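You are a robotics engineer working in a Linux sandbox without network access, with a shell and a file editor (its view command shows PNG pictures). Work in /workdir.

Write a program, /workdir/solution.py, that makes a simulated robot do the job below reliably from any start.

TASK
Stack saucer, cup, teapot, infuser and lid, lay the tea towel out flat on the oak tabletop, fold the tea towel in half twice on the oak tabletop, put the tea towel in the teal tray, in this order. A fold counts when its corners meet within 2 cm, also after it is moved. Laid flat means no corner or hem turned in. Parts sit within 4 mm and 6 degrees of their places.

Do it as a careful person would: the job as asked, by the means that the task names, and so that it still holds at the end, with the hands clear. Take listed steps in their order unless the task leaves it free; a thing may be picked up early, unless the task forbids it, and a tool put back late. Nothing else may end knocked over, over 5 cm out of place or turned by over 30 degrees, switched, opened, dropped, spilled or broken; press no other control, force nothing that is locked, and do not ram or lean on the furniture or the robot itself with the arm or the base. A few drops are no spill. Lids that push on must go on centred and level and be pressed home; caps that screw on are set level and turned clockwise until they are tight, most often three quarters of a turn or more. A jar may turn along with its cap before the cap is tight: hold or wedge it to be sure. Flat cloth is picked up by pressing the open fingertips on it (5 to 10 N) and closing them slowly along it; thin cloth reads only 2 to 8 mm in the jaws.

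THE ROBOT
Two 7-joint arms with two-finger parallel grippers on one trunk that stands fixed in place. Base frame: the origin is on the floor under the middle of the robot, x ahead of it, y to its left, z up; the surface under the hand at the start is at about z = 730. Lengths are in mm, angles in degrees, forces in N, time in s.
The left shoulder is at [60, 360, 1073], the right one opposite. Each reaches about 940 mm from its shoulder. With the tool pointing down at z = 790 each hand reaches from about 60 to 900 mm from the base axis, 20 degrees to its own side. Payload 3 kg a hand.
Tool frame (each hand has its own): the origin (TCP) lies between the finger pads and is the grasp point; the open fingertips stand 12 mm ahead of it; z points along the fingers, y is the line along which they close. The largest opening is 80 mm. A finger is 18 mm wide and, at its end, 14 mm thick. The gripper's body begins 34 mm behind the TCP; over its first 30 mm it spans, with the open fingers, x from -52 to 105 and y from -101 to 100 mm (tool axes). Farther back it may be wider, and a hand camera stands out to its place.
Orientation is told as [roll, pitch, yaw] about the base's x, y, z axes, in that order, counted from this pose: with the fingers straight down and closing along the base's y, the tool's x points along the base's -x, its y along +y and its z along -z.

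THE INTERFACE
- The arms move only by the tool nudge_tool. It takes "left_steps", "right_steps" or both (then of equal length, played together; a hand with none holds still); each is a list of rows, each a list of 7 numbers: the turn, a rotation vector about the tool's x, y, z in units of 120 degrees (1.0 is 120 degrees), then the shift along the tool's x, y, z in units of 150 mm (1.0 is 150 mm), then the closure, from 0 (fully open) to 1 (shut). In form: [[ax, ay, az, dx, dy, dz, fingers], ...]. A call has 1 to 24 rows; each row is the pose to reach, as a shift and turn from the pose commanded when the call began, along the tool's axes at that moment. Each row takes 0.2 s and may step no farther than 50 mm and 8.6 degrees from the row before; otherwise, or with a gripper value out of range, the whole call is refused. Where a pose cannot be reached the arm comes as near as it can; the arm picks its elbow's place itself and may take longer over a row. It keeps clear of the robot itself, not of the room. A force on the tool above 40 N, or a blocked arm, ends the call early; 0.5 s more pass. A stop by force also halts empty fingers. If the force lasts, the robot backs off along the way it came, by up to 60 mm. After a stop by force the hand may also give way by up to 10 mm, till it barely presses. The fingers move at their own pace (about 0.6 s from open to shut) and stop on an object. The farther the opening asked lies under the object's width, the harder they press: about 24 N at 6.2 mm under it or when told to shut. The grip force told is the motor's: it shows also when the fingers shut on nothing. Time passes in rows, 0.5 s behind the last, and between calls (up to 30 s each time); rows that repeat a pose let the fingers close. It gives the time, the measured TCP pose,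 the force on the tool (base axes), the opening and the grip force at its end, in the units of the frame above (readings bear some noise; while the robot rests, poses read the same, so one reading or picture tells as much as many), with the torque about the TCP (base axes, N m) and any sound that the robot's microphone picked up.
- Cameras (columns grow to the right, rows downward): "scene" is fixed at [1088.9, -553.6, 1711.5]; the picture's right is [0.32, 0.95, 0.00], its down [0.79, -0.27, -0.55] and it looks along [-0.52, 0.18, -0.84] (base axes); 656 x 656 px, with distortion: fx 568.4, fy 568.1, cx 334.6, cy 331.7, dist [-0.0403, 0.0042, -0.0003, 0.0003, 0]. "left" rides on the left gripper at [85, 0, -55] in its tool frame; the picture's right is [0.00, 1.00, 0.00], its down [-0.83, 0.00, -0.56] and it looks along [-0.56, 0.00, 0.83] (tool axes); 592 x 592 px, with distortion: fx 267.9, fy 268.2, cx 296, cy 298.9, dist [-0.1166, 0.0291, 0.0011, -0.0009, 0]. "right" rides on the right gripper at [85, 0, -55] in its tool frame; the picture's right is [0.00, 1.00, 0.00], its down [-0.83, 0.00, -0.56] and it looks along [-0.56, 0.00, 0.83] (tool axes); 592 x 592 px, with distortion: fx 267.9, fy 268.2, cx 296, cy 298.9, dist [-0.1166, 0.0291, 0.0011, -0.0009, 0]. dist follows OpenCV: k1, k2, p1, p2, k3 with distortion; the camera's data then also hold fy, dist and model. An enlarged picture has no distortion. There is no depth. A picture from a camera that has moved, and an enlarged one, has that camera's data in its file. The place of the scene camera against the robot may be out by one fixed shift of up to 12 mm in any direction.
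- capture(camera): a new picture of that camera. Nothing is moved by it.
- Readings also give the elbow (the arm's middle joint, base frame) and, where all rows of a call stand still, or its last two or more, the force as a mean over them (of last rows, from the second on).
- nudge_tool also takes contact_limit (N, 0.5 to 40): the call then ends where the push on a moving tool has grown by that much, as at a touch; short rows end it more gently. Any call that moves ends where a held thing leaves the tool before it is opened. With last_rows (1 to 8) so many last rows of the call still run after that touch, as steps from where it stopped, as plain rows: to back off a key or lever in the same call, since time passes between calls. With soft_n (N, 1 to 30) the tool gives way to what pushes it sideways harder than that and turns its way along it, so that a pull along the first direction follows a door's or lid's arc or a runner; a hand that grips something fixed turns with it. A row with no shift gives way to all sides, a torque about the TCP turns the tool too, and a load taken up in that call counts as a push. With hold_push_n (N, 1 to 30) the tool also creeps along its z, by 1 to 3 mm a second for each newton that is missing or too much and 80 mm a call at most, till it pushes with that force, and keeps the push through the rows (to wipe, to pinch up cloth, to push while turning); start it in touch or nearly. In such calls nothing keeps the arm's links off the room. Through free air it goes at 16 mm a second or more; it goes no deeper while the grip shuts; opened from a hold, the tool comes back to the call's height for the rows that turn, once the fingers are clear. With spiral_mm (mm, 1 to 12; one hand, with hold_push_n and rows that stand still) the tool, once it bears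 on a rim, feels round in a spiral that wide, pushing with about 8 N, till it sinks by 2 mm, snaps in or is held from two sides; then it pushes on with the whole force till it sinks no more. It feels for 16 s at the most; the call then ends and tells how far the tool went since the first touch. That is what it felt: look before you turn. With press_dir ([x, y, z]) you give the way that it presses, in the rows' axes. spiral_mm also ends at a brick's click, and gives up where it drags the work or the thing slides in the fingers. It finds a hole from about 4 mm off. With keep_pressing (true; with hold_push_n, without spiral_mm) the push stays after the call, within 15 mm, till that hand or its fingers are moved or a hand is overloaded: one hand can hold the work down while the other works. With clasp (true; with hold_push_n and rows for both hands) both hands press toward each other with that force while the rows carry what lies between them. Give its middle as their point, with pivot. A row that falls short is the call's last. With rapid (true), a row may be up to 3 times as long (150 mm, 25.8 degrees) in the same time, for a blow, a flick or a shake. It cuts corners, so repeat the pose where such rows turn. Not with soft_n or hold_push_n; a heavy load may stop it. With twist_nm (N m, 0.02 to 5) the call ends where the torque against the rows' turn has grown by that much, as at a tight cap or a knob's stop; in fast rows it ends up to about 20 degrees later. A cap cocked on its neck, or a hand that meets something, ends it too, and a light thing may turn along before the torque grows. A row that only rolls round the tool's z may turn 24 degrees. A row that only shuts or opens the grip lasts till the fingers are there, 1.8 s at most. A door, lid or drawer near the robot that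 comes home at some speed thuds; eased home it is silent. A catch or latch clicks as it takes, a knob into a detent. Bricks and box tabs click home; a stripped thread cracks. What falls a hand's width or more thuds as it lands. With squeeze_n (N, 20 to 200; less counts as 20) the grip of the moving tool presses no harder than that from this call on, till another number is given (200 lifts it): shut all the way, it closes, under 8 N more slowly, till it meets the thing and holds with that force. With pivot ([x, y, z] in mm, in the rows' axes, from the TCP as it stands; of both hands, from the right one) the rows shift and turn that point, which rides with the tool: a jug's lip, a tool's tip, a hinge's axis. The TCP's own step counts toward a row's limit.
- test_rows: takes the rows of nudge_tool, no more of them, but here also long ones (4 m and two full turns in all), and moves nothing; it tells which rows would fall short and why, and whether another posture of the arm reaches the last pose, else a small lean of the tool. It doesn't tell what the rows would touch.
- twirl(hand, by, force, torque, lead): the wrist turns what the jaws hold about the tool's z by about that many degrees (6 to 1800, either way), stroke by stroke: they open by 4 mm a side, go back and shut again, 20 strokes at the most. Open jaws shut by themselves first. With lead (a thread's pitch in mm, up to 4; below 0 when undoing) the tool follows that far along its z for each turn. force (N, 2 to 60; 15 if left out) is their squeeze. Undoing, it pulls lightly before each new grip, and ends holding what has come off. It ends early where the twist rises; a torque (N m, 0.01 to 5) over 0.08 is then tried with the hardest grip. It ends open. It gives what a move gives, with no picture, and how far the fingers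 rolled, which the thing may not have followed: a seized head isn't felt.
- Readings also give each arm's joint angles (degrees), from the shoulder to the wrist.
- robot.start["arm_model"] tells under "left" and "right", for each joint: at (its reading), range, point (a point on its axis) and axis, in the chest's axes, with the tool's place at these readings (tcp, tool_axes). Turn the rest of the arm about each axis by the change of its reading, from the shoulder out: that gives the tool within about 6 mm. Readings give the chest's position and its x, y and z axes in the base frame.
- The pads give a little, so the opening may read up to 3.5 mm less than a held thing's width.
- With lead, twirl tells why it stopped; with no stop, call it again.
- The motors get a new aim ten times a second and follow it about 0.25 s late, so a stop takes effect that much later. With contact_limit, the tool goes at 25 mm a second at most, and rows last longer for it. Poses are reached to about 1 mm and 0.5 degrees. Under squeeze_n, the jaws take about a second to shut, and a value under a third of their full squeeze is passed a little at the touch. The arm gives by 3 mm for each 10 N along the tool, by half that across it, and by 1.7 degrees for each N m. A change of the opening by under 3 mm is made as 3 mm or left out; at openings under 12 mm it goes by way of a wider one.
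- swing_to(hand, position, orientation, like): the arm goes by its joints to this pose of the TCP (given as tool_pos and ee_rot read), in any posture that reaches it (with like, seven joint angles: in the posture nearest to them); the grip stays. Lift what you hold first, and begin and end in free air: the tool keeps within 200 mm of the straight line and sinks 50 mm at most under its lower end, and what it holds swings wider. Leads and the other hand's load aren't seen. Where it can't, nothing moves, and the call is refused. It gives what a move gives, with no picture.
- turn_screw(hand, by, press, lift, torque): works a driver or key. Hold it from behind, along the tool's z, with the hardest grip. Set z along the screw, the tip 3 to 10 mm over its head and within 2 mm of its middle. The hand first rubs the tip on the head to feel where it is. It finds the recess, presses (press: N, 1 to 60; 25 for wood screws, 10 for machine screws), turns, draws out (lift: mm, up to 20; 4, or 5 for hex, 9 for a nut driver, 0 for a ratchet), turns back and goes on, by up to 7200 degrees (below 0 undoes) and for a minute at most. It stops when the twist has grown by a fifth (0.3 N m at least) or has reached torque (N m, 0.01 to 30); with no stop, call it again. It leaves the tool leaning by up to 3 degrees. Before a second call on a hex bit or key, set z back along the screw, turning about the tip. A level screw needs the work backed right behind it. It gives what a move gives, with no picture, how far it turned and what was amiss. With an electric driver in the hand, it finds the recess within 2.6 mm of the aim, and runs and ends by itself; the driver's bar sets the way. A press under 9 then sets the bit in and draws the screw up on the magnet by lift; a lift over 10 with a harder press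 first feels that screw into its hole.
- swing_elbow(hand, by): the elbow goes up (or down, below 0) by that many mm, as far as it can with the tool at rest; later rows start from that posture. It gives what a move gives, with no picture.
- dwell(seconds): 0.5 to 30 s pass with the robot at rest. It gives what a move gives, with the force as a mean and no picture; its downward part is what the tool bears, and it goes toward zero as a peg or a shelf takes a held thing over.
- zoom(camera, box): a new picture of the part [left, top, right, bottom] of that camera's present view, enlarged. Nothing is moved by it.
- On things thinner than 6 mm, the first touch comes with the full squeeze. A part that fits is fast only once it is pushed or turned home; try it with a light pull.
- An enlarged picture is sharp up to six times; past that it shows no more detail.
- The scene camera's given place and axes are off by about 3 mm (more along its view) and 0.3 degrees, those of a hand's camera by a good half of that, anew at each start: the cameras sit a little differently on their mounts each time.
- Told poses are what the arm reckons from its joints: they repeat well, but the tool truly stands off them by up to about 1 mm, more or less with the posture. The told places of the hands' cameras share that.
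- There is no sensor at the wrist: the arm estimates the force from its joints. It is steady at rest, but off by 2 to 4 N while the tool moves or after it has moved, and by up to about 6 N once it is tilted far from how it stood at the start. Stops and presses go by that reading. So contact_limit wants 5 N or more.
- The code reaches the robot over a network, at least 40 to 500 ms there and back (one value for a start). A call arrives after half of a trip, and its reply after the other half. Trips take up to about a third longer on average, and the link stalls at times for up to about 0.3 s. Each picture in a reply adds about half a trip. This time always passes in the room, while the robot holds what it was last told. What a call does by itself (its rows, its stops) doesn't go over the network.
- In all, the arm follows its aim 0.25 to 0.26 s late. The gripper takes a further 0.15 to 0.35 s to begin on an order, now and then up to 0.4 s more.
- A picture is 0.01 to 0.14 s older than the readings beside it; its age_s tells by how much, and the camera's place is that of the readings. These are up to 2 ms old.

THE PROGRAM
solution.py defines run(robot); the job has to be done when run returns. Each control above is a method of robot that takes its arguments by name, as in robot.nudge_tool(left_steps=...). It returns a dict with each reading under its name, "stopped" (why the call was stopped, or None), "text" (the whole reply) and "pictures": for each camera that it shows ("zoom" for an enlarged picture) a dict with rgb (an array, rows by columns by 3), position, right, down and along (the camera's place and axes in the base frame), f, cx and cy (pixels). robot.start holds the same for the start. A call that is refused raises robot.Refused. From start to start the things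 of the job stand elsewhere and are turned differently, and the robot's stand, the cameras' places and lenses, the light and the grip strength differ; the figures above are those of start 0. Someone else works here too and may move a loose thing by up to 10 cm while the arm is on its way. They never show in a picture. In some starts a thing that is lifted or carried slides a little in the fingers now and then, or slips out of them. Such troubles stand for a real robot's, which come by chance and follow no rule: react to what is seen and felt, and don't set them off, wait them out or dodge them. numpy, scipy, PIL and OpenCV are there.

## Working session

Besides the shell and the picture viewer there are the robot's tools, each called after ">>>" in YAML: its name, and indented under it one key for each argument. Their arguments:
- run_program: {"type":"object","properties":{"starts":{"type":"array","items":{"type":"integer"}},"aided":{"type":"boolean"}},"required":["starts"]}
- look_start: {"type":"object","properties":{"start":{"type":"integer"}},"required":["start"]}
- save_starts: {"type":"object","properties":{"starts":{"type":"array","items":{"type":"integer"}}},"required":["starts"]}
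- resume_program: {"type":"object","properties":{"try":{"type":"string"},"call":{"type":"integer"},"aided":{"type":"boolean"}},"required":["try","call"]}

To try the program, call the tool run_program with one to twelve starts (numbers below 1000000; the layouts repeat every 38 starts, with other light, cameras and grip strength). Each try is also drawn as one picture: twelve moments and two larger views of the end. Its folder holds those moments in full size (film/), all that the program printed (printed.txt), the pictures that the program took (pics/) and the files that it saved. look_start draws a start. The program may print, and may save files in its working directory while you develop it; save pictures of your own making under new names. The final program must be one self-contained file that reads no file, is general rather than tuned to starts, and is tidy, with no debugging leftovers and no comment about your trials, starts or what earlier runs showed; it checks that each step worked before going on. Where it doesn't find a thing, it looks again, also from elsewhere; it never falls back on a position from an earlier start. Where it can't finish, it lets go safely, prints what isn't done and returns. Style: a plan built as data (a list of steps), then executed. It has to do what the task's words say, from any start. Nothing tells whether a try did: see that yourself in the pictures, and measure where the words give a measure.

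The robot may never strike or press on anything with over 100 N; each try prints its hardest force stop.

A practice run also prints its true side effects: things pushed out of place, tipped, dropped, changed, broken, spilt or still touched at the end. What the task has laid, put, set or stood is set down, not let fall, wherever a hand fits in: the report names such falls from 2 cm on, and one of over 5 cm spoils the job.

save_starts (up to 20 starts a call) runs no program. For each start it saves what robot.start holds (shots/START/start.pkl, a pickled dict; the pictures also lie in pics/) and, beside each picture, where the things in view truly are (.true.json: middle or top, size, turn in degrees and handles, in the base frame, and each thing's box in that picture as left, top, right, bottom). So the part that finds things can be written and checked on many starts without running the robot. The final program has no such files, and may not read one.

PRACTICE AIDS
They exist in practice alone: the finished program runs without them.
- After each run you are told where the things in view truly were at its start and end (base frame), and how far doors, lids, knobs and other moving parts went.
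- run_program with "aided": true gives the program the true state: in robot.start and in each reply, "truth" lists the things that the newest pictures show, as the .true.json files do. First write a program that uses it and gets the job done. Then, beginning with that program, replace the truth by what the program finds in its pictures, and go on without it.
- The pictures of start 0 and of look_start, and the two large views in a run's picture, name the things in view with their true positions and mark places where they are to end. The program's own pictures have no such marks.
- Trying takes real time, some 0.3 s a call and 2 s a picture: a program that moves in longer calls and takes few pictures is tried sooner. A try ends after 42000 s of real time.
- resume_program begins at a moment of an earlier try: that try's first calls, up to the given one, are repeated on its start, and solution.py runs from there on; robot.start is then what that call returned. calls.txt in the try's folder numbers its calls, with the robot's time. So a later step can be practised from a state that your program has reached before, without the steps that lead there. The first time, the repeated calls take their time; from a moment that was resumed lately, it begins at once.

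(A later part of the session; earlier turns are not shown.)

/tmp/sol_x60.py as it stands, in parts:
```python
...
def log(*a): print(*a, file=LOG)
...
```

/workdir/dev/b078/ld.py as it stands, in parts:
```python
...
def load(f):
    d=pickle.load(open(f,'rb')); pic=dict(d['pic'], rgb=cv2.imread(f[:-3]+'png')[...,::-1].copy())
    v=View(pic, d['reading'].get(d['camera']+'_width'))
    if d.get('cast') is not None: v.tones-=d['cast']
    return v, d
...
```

```bash
cd /workdir; for s in 691 702; do awk '/STEP put the tea towel/{f=1} f&&/MISS slid/{g=1} g&&/MISS scoop/{exit} g' runs/116_start$s/log.txt | grep -E "^#" | grep -v test_rows | sed -E 's/ q\[.*\]//; s/real=[0-9]+//' | tail -9 | cut -c1-150; done
cat > /tmp/scp.py <<'EOF'
import sys,re,cv2,numpy as np
rows=[]
for r in sys.argv[1:]:
    f=0; last=None; ims=[]; cap=None
    for l in open('/workdir/runs/%s/log.txt'%r):
        if 'STEP put the tea towel' in l: f=1
        m=re.match(r'#(\d+) (zoom|capture)',l)
        if m and m[2]=='zoom': last=int(m[1])
        if m and m[2]=='capture': cap=int(m[1])
        if f and re.search(r'MISS (slid|scoop|fold|tray)',l) and len(ims)<4:
            k=re.search(r'MISS (\w+)',l)[1]
            im=cv2.imread('/workdir/runs/%s/shots/%03d.png'%(r,last if k=='scoop' else cap))
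            if k!='scoop':
                hsv=im.astype(int); msk=((hsv[...,1]-hsv[...,0]>55)&(hsv[...,2]-hsv[...,1]<12)); ys,xs=np.nonzero(msk); y,x=int(np.clip(np.median(ys),90,500)),int(np.clip(np.median(xs),90,500)); im=im[y-90:y+90,x-90:x+90]
            im=cv2.resize(im,(360,360),interpolation=cv2.INTER_CUBIC); cv2.putText(im,r[-3:]+' '+k,(4,18),0,.6,(255,255,255),2); ims.append(im)
    rows.append(np.hstack((ims+[np.zeros((360,360,3),np.uint8)]*4)[:3]))
cv2.imwrite('/workdir/view/a.png',np.vstack(rows))
EOF
python /tmp/scp.py 116_start691 116_start702 116_start687
```

```text
#425 nudge_tool R[18] [632.9, -136.1, 804.0] [0.1, 0.1, -4.0] F[1.1, 1.5, 0.2] w45.1/0 t=706.3  
#426 nudge_tool R[4] [633.1, -136.4, 749.0] [0.1, 0.1, -4.0] F[-1.2, 1.2, -0.2] w45.1/0 t=707.6  
#427 nudge_tool R[12] [635.7, -137.1, 747.3] [0.1, -0.2, -3.8] F[-2.5, 0.47, 8.37] w18.1/0 t=711.2  STOP stopped in row 12 (right hand): the held thin
#428 nudge_tool R[1] [633.3, -136.3, 746.8] [0.1, -0.3, -3.8] F[0.2, 0.5, 3.8] w18.1/0 t=711.9  
#429 nudge_tool R[1] [633.1, -136.1, 746.8] [0.1, -0.3, -3.8] F[0.66, 0.37, 4.05] w18.1/0 t=712.7  
#430 nudge_tool R[2] [632.7, -136.2, 750.2] [0.1, -0.2, -3.8] F[-0.4, 0.7, 1.7] w18.1/0 t=713.7  
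#431 nudge_tool R[1] [632.9, -136.2, 750.3] [0.1, -0.2, -3.8] F[-0.44, 0.61, 1.59] w18.1/0 t=714.4  
#432 nudge_tool R[5] [633.6, -135.8, 750.6] [-0.2, -0.2, -3.8] F[-0.52, 0.67, 2.8] w5.4/5 t=717.2  
#433 zoom scene  
#321 nudge_tool R[4] [732.2, -92.2, 746.2] [0.4, 0.0, 46.4] F[-1.6, 0.3, 1.9] w44.7/0 t=557.6  
#322 nudge_tool R[12] [734.1, -92.2, 746.6] [0.3, -0.3, 46.1] F[-2.82, 0.9, 8.44] w15.0/2 t=561.9  STOP stopped in row 12 (right hand): the held thing
#323 nudge_tool R[1] [733.6, -91.9, 746.2] [0.1, 0.1, 46.6] F[-1.4, 0.4, 1.3] w17.9/0 t=562.7  
#324 nudge_tool R[1] [733.2, -91.5, 746.2] [0.1, 0.1, 46.6] F[-0.86, -0.36, 2.38] w17.9/0 t=563.6  
#325 nudge_tool R[2] [732.9, -91.3, 748.8] [0.1, 0.2, 46.6] F[-1.8, 0.5, -0.5] w17.9/0 t=564.6  
#326 nudge_tool R[1] [733.2, -91.4, 749.1] [0.1, 0.2, 46.6] F[-1.87, 0.46, -0.34] w17.9/0 t=565.5  
#327 nudge_tool R[5] [734.2, -90.5, 752.4] [0.1, -0.1, 46.2] F[-3.2, -0.37, 3.1] w5.1/2 t=568.0  STOP stopped in row 5 (right hand): the held thing le
#328 nudge_tool R[1] [734.2, -90.5, 751.9] [-0.1, 0.0, 46.8] F[-1.4, 0.5, 5.5] w3.5/36 t=569.3  
#329 zoom scene  
numpy/_core/fromnumeric.py:3860: RuntimeWarning: Mean of empty slice.
  return _methods._mean(a, axis=axis, dtype=dtype,
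numpy/_core/_methods.py:144: RuntimeWarning: invalid value encountered in scalar divide
  ret = ret.dtype.type(ret / rcount)
Traceback (most recent call last):
  File "/tmp/scp.py", line 14, in <module>
    hsv=im.astype(int); msk=((hsv[...,1]-hsv[...,0]>55)&(hsv[...,2]-hsv[...,1]<12)); ys,xs=np.nonzero(msk); y,x=int(np.clip(np.median(ys),90,500)),int(np.clip(np.median(xs),90,500)); im=im[y-90:y+90,x-90:x+90]
                                                                                                                ~~~^^^^^^^^^^^^^^^^^^^^^^^^^^^^^^^
ValueError: cannot convert float NaN to integer
```

View /workdir/view/a.png

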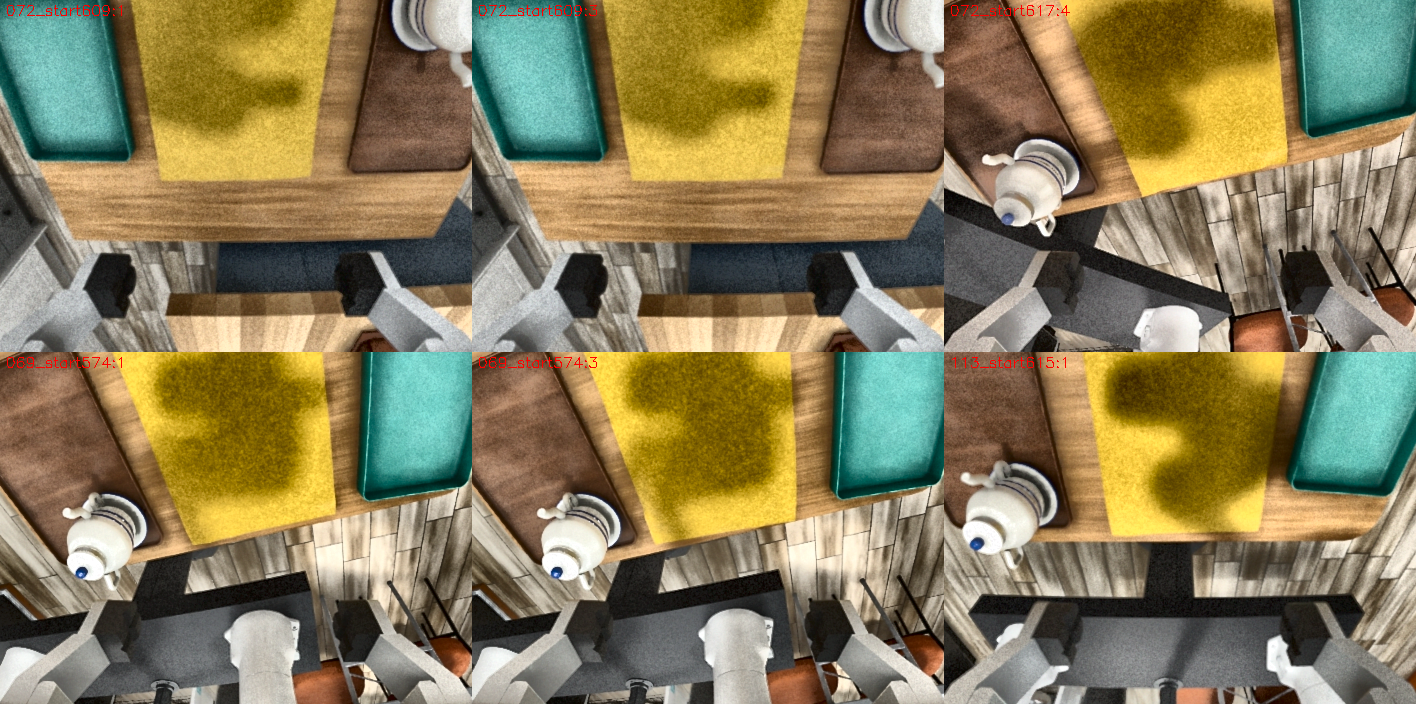

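```bash
cd /workdir; cat > /tmp/scp.py <<'EOF'
import sys,re,cv2,numpy as np,pickle
rows=[]
for r in sys.argv[1:]:
    f=0; last=None; ims=[]; cap=None
    for l in open('/workdir/runs/%s/log.txt'%r):
        if 'STEP put the tea towel' in l: f=1
        m=re.match(r'#(\d+) (zoom|capture)',l)
        if m and m[2]=='zoom': last=int(m[1])
        if m and m[2]=='capture': cap=int(m[1])
        if f and re.search(r'MISS (slid|scoop|fold|tray)',l) and len(ims)<4:
            k=re.search(r'MISS (\w+)',l)[1]
            im=cv2.imread('/workdir/runs/%s/shots/%03d.png'%(r,last if k=='scoop' else cap))
            if k!='scoop':
                d=pickle.load(open('/workdir/runs/%s/shots/%03d.pkl'%(r,cap),'rb')); p=d['pic']
                q=(np.array(d['truth']['tea towel']['centre'],float)-p['position'])@np.array([p['right'],p['down'],p['along']]).T
                x,y=np.clip(q[:2]/q[2]*p['f']*.95+[p['cx'],p['cy']],95,495).astype(int); im=im[y-95:y+95,x-95:x+95]
            im=cv2.resize(im,(340,340),interpolation=cv2.INTER_CUBIC); cv2.putText(im,r[-3:]+' '+k,(4,18),0,.6,(255,255,255),2); ims.append(im)
    rows.append(np.hstack((ims+[np.zeros((340,340,3),np.uint8)]*4)[:3]))
cv2.imwrite('/workdir/view/b.png',np.vstack(rows))
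EOF
python /tmp/scp.py 116_start691 116_start702 116_start687 2>&1 | tail -3
```

```text
(no output)
```

View /workdir/view/b.png

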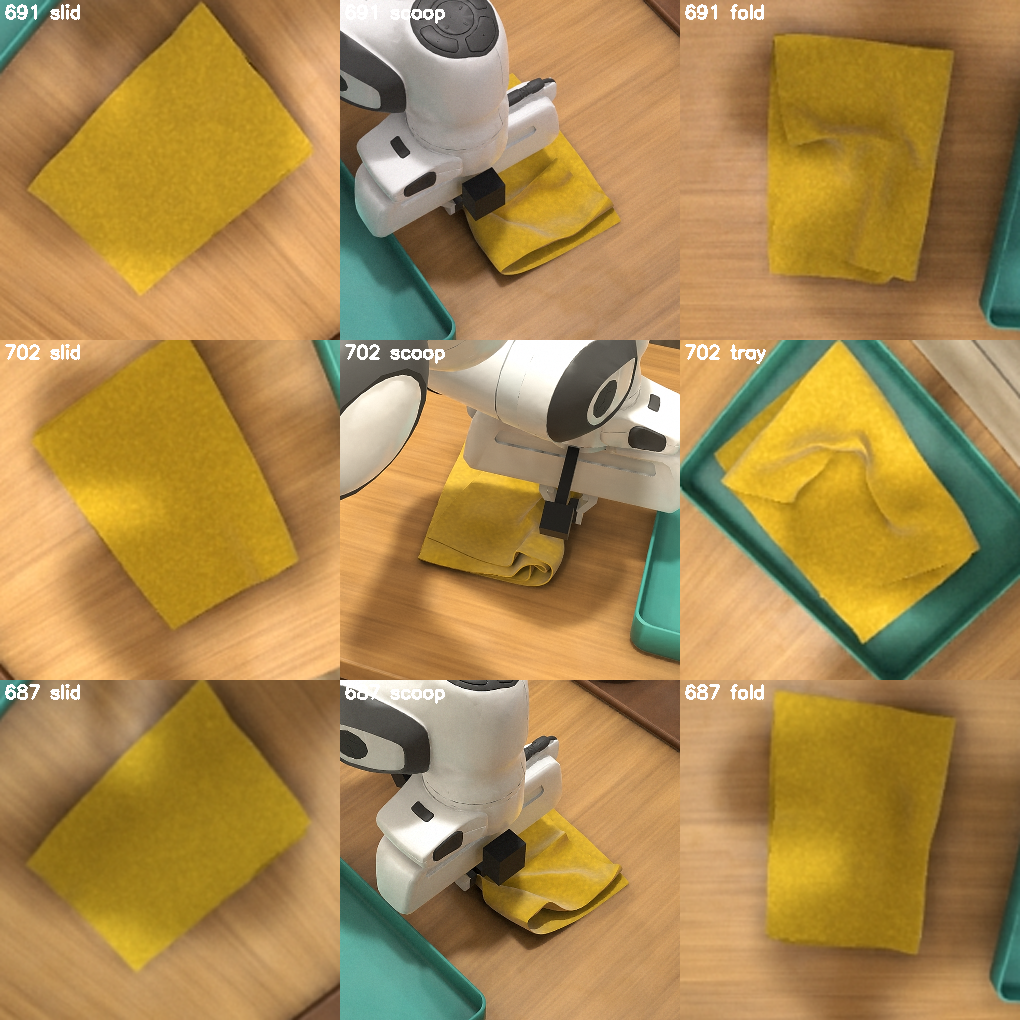

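```bash
cd /workdir/runs; for d in $(ls -d 0[7-9][3-9]_* 08[0-2]_* 09[0-2]_* 10?_* 11[0-2]_* 2>/dev/null | sort -u); do [ -f $d/log.txt ] && echo "$d $(stat -c %w $d/log.txt | cut -c12-19) $(stat -c %y $d/log.txt | cut -c12-19) t0=$(grep -m1 -oE ' t=[0-9.]+' $d/log.txt | cut -c4-) $(grep -c scoop $d/log.txt)"; done | paste - - | cut -c1-130; grep -n "MISS slid\|STEP put the tea" 116_start702/log.txt 116_start691/log.txt 116_start687/log.txt -B1 | grep -oE "^116_start[0-9]+/log.txt.[0-9]+.#[0-9]+ \w+" | head; ls /workdir/dev/e5*.py; cat /workdir/dev/e57.py | head -30
```

```text
073_start620 23:43:07 23:56:15 t0=493.1 0	074_start620 00:12:02 00:14:59 t0=493.1 0
075_start620 00:15:33 00:17:52 t0=493.1 0	076_start620 00:48:21 00:56:31 t0=492.3 0
077_start620 01:01:21 01:03:44 t0=492.3 0	078_start620 01:06:10 01:09:27 t0=492.3 0
079_start620 02:24:36 02:27:45 t0=496.2 0	080_start620 02:30:33 02:40:06 t0=492.7 0
081_start620 02:45:54 02:49:17 t0=496.2 0	082_start620 03:13:25 03:16:20 t0=496.2 0
083_start620 03:17:15 03:19:11 t0=496.2 0	084_start620 03:25:00 03:27:40 t0=496.2 0
085_start620 03:30:59 03:35:34 t0=496.5 0	086_start649 03:37:52 04:26:39 t0=4.4 0
086_start652 03:37:53 04:26:57 t0=4.4 0	086_start653 03:37:55 04:25:50 t0=3.8 0
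086_start655 03:38:32 04:24:33 t0=5.2 0	086_start658 03:38:29 04:21:38 t0=4.0 0
086_start661 03:37:56 04:21:02 t0=4.8 0	086_start662 03:38:33 04:24:52 t0=4.4 0
086_start665 03:38:31 04:31:35 t0=4.7 0	086_start667 03:37:56 04:24:31 t0=4.4 0
086_start670 03:38:33 04:23:47 t0=4.0 0	086_start674 03:38:33 04:23:17 t0=4.5 0
086_start681 03:37:54 04:27:09 t0=4.2 0	087_start620 04:38:19 04:41:31 t0=497.0 0
088_start652 04:44:16 04:58:25 t0=184.6 0	089_start652 04:59:40 05:04:21 t0=250.9 0
090_start652 05:07:04 05:12:56 t0=251.7 0	091_start652 05:15:26 05:20:22 t0=250.9 0
092_start620 05:21:13 05:25:46 t0=564.1 0	093_start652 05:32:00 05:41:29 t0=251.7 0
094_start652 05:41:57 05:49:20 t0=251.7 0	095_start652 05:49:47 05:57:48 t0=251.8 0
096_start652 06:05:07 06:09:15 t0=184.8 0	097_start652 06:18:54 06:32:58 t0=241.8 0
098_start652 06:35:51 06:36:48 t0=241.8 0	099_start652 06:37:18 06:38:16 t0=241.8 0
100_start652 06:38:46 06:39:54 t0=241.8 0	101_start652 06:40:22 06:41:25 t0=241.8 0
102_start652 06:42:42 06:43:35 t0=241.8 0	103_start652 06:44:08 06:44:51 t0=241.8 0
104_start652 06:45:22 06:46:11 t0=241.8 0	105_start652 06:46:41 06:47:27 t0=241.8 0
106_start652 06:48:01 06:49:38 t0=251.7 0	107_start652 06:52:30 06:53:40 t0=241.9 0
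108_start652 06:54:16 06:55:57 t0=241.9 0	109_start652 06:56:31 06:57:28 t0=241.9 0
110_start652 06:58:01 06:59:08 t0=243.4 0	111_start652 06:59:44 07:02:25 t0=242.0 0
112_start652 07:02:59 07:03:37 t0=241.8 0	
116_start702/log.txt-425-#318 zoom
116_start691/log.txt-538-#421 zoom
116_start687/log.txt-435-#336 zoom
/workdir/dev/e5.py
/workdir/dev/e50.py
/workdir/dev/e51.py
/workdir/dev/e52.py
/workdir/dev/e53.py
/workdir/dev/e54.py
/workdir/dev/e55.py
/workdir/dev/e56.py
/workdir/dev/e57.py

import json
PAR = {}
def params():
    f = '/workdir/dev/queue.json'; q = json.load(open(f))
    if q: PAR.update(q[0]); json.dump(q[1:], open(f, 'w'))
def geo(job):
    t = truth(job.rig, 'tea towel'); C = np.array(t['own_corners'], float)
    v = unit(at_height(C[1] + C[2] - C[0] - C[3], 0.0)); u = np.cross(v, UP); u *= np.sign(u @ (np.array(t['centre']) - C.mean(0)))
    return C, u, v
ORDER = [0, 1, 3, 2]
def pressed(job, hand, push, narrow, rate=4.0, dither=0.0, dy=0.0, twist=0.0, wag=0.0, drift=0.0, rest=5, dwell=0):
    rig = job.rig; p, axes = rig.aim[hand]; gap = rig.gap[hand]; n = max(int(abs(gap - narrow) / rate), 1); x = unit(at_height(axes[:, 0], 0.0)); y = axes[:, 1]
    legs = [{hand: (), 'rows': rest}] + [{hand: (p + (x * dither + y * dy) * (-1) ** i * (i < n) + drift * i / n, turn(UP, twist * i / n + wag * (-1) ** i * (i < n)) @ axes, gap + (narrow - gap) * i / n)} for i in range(1, n + 1)]
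    if dwell: legs.append({hand: (), 'rows': dwell})
    rows = rig.samples(legs, 48.0, 8.5)
    for k in range(0, len(rows), 21):
        part = rows[k:k + 21]; dz = (rig.aim[hand][0] - (p if k == 0 else rows[k - 1][hand][0]))[2] * (k > 0)
        rig.play([{hand: (r[hand][0] + UP * dz, r[hand][1], r[hand][2])} for r in part], swing=8.55, persist=2, hold_push_n=push, press_dir=[float(a) for a in -rig.aim[hand][1][2]])
def trial(job, n, gap=54, push=9, inset=19, lean=0, bias=0.0, stops=(0.01,), lift=70, pre_=(), **kw):
    rig = job.rig
    C, u, v = geo(job); mid = at_height(C.mean(0), TABLE_Z)
    V = (C[ORDER] - mid) @ v; U = (C[ORDER] - mid) @ u
    def state():
        L = ((np.array(truth(rig, 'tea towel')['own_corners'], float)[ORDER] - mid) @ v - V) * (1, -1, 1, -1)
        return '[%.0f %.0f|%.0f %.0f]' % (L[0], L[1], L[0] - L[2], L[1] - L[3])
    pre = 'span %d %d off %d %d du %d' % (V[1] - V[0], V[3] - V[2], V[0] - V[2], V[1] - V[3], U[:2].mean() - U[2:].mean())
    point = mid + u * (max(U[:2].mean(), U[2:].mean()) + inset) + v * bias
    options = [(cost + 20.0 * (poses[hand][1][:, 0] @ u > 0) + 8.0 * abs(np.degrees(np.arcsin(poses[hand][1][:, 2] @ u)) - lean) + 100.0 * (hand != LAST[0]), poses) for hand in HANDS for cost, poses in press_poses(job, hand, [(0.0, point, heading(u))], gap)]
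    poses = min(options, key=lambda x: x[0])[1] if LAST[0] else reachable(job, options, gap); (hand, (p0, axes)), = poses.items(); s = []
```

```bash
cd /workdir; ls dev; wc -l dev/*.py; cat dev/b.sh
```

```text
air.py
b.sh
b062
b063
b064
b069
b078
b092
b112
b113
c1.py
cloth.py
cloth_061.py
core.py
crop.py
dbg.py
dev_main.py
e1.py
e10.py
e11.py
e12.py
e13.py
e14.py
e2.py
e20.py
e21.py
e22.py
e23.py
e24.py
e25.py
e26.py
e27.py
e28.py
e29.py
e3.py
e30.py
e31.py
e32.py
e33.py
e34.py
e35.py
e4.py
e40.py
e41.py
e42.py
e43.py
e44.py
e45.py
e46.py
e47.py
e48.py
e49.py
e5.py
e50.py
e51.py
e52.py
e53.py
e54.py
e55.py
e56.py
e57.py
e6.py
e7.py
e8.py
e9.py
ex.py
f1.py
fake.py
fold.py
fold_061.py
hooks.py
ik.py
job.py
k.txt
ld.py
lib0.py
m.sh
m1.py
m2.py
main.py
mock.py
mont.py
p1.py
p10.py
p11.py
p12.py
p13.py
p14.py
p15.py
p2.py
p3.py
p4.py
p5.py
p6.py
p7.py
p8.py
p9.py
plan1.py
plan2.py
plan3.py
poses.py
queue.json
r.py
s.sh
show.py
sight.py
stack.py
summ.py
summ2.py
tea.py
top.py
towel.py
towel_061.py
towel_oldfold.py
tv.py
x.sh
x27.py
x28.py
x29.py
x60.py
x61.py
    26 dev/air.py
    12 dev/c1.py
   491 dev/cloth.py
   382 dev/cloth_061.py
   422 dev/core.py
    11 dev/crop.py
    72 dev/dbg.py
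     6 dev/dev_main.py
    12 dev/e1.py
    22 dev/e10.py
    19 dev/e11.py
    18 dev/e12.py
    11 dev/e13.py
    34 dev/e14.py
    48 dev/e2.py
    45 dev/e20.py
    15 dev/e21.py
    22 dev/e22.py
    19 dev/e23.py
    25 dev/e24.py
    57 dev/e25.py
    83 dev/e26.py
    96 dev/e27.py
   107 dev/e28.py
   105 dev/e29.py
    42 dev/e3.py
    25 dev/e30.py
     7 dev/e31.py
    18 dev/e32.py
    25 dev/e33.py
    25 dev/e34.py
    57 dev/e35.py
    20 dev/e4.py
    41 dev/e40.py
    33 dev/e41.py
    33 dev/e42.py
    45 dev/e43.py
    29 dev/e44.py
    38 dev/e45.py
    12 dev/e46.py
    34 dev/e47.py
    48 dev/e48.py
    43 dev/e49.py
    10 dev/e5.py
    92 dev/e50.py
    78 dev/e51.py
    99 dev/e52.py
    75 dev/e53.py
    88 dev/e54.py
    53 dev/e55.py
    55 dev/e56.py
    66 dev/e57.py
    13 dev/e6.py
    16 dev/e7.py
    19 dev/e8.py
    26 dev/e9.py
    53 dev/ex.py
    47 dev/f1.py
    34 dev/fake.py
   308 dev/fold.py
   172 dev/fold_061.py
    23 dev/hooks.py
    23 dev/ik.py
   223 dev/job.py
    36 dev/ld.py
    60 dev/lib0.py
    11 dev/m1.py
    21 dev/m2.py
    54 dev/main.py
    95 dev/mock.py
    10 dev/mont.py
    30 dev/p1.py
     9 dev/p10.py
    10 dev/p11.py
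    14 dev/p12.py
    16 dev/p13.py
     8 dev/p14.py
     9 dev/p15.py
    23 dev/p2.py
    25 dev/p3.py
    10 dev/p4.py
     9 dev/p5.py
    18 dev/p6.py
    18 dev/p7.py
     9 dev/p8.py
    16 dev/p9.py
    25 dev/plan1.py
    11 dev/plan2.py
     9 dev/plan3.py
    22 dev/poses.py
    20 dev/r.py
    11 dev/show.py
   128 dev/sight.py
   261 dev/stack.py
    22 dev/summ.py
    17 dev/summ2.py
   192 dev/tea.py
    25 dev/top.py
   626 dev/towel.py
   410 dev/towel_061.py
    82 dev/towel_oldfold.py
    18 dev/tv.py
    49 dev/x27.py
    60 dev/x28.py
    58 dev/x29.py
    24 dev/x60.py
    16 dev/x61.py
  6905 total
#!/bin/bash
cd /workdir/dev; cat core.py sight.py tea.py job.py stack.py cloth.py towel.py fold.py main.py dbg.py poses.py hooks.py ${1:-dev_main}.py > ../solution.py; python -c "import ast;ast.parse(open('../solution.py').read())"
```

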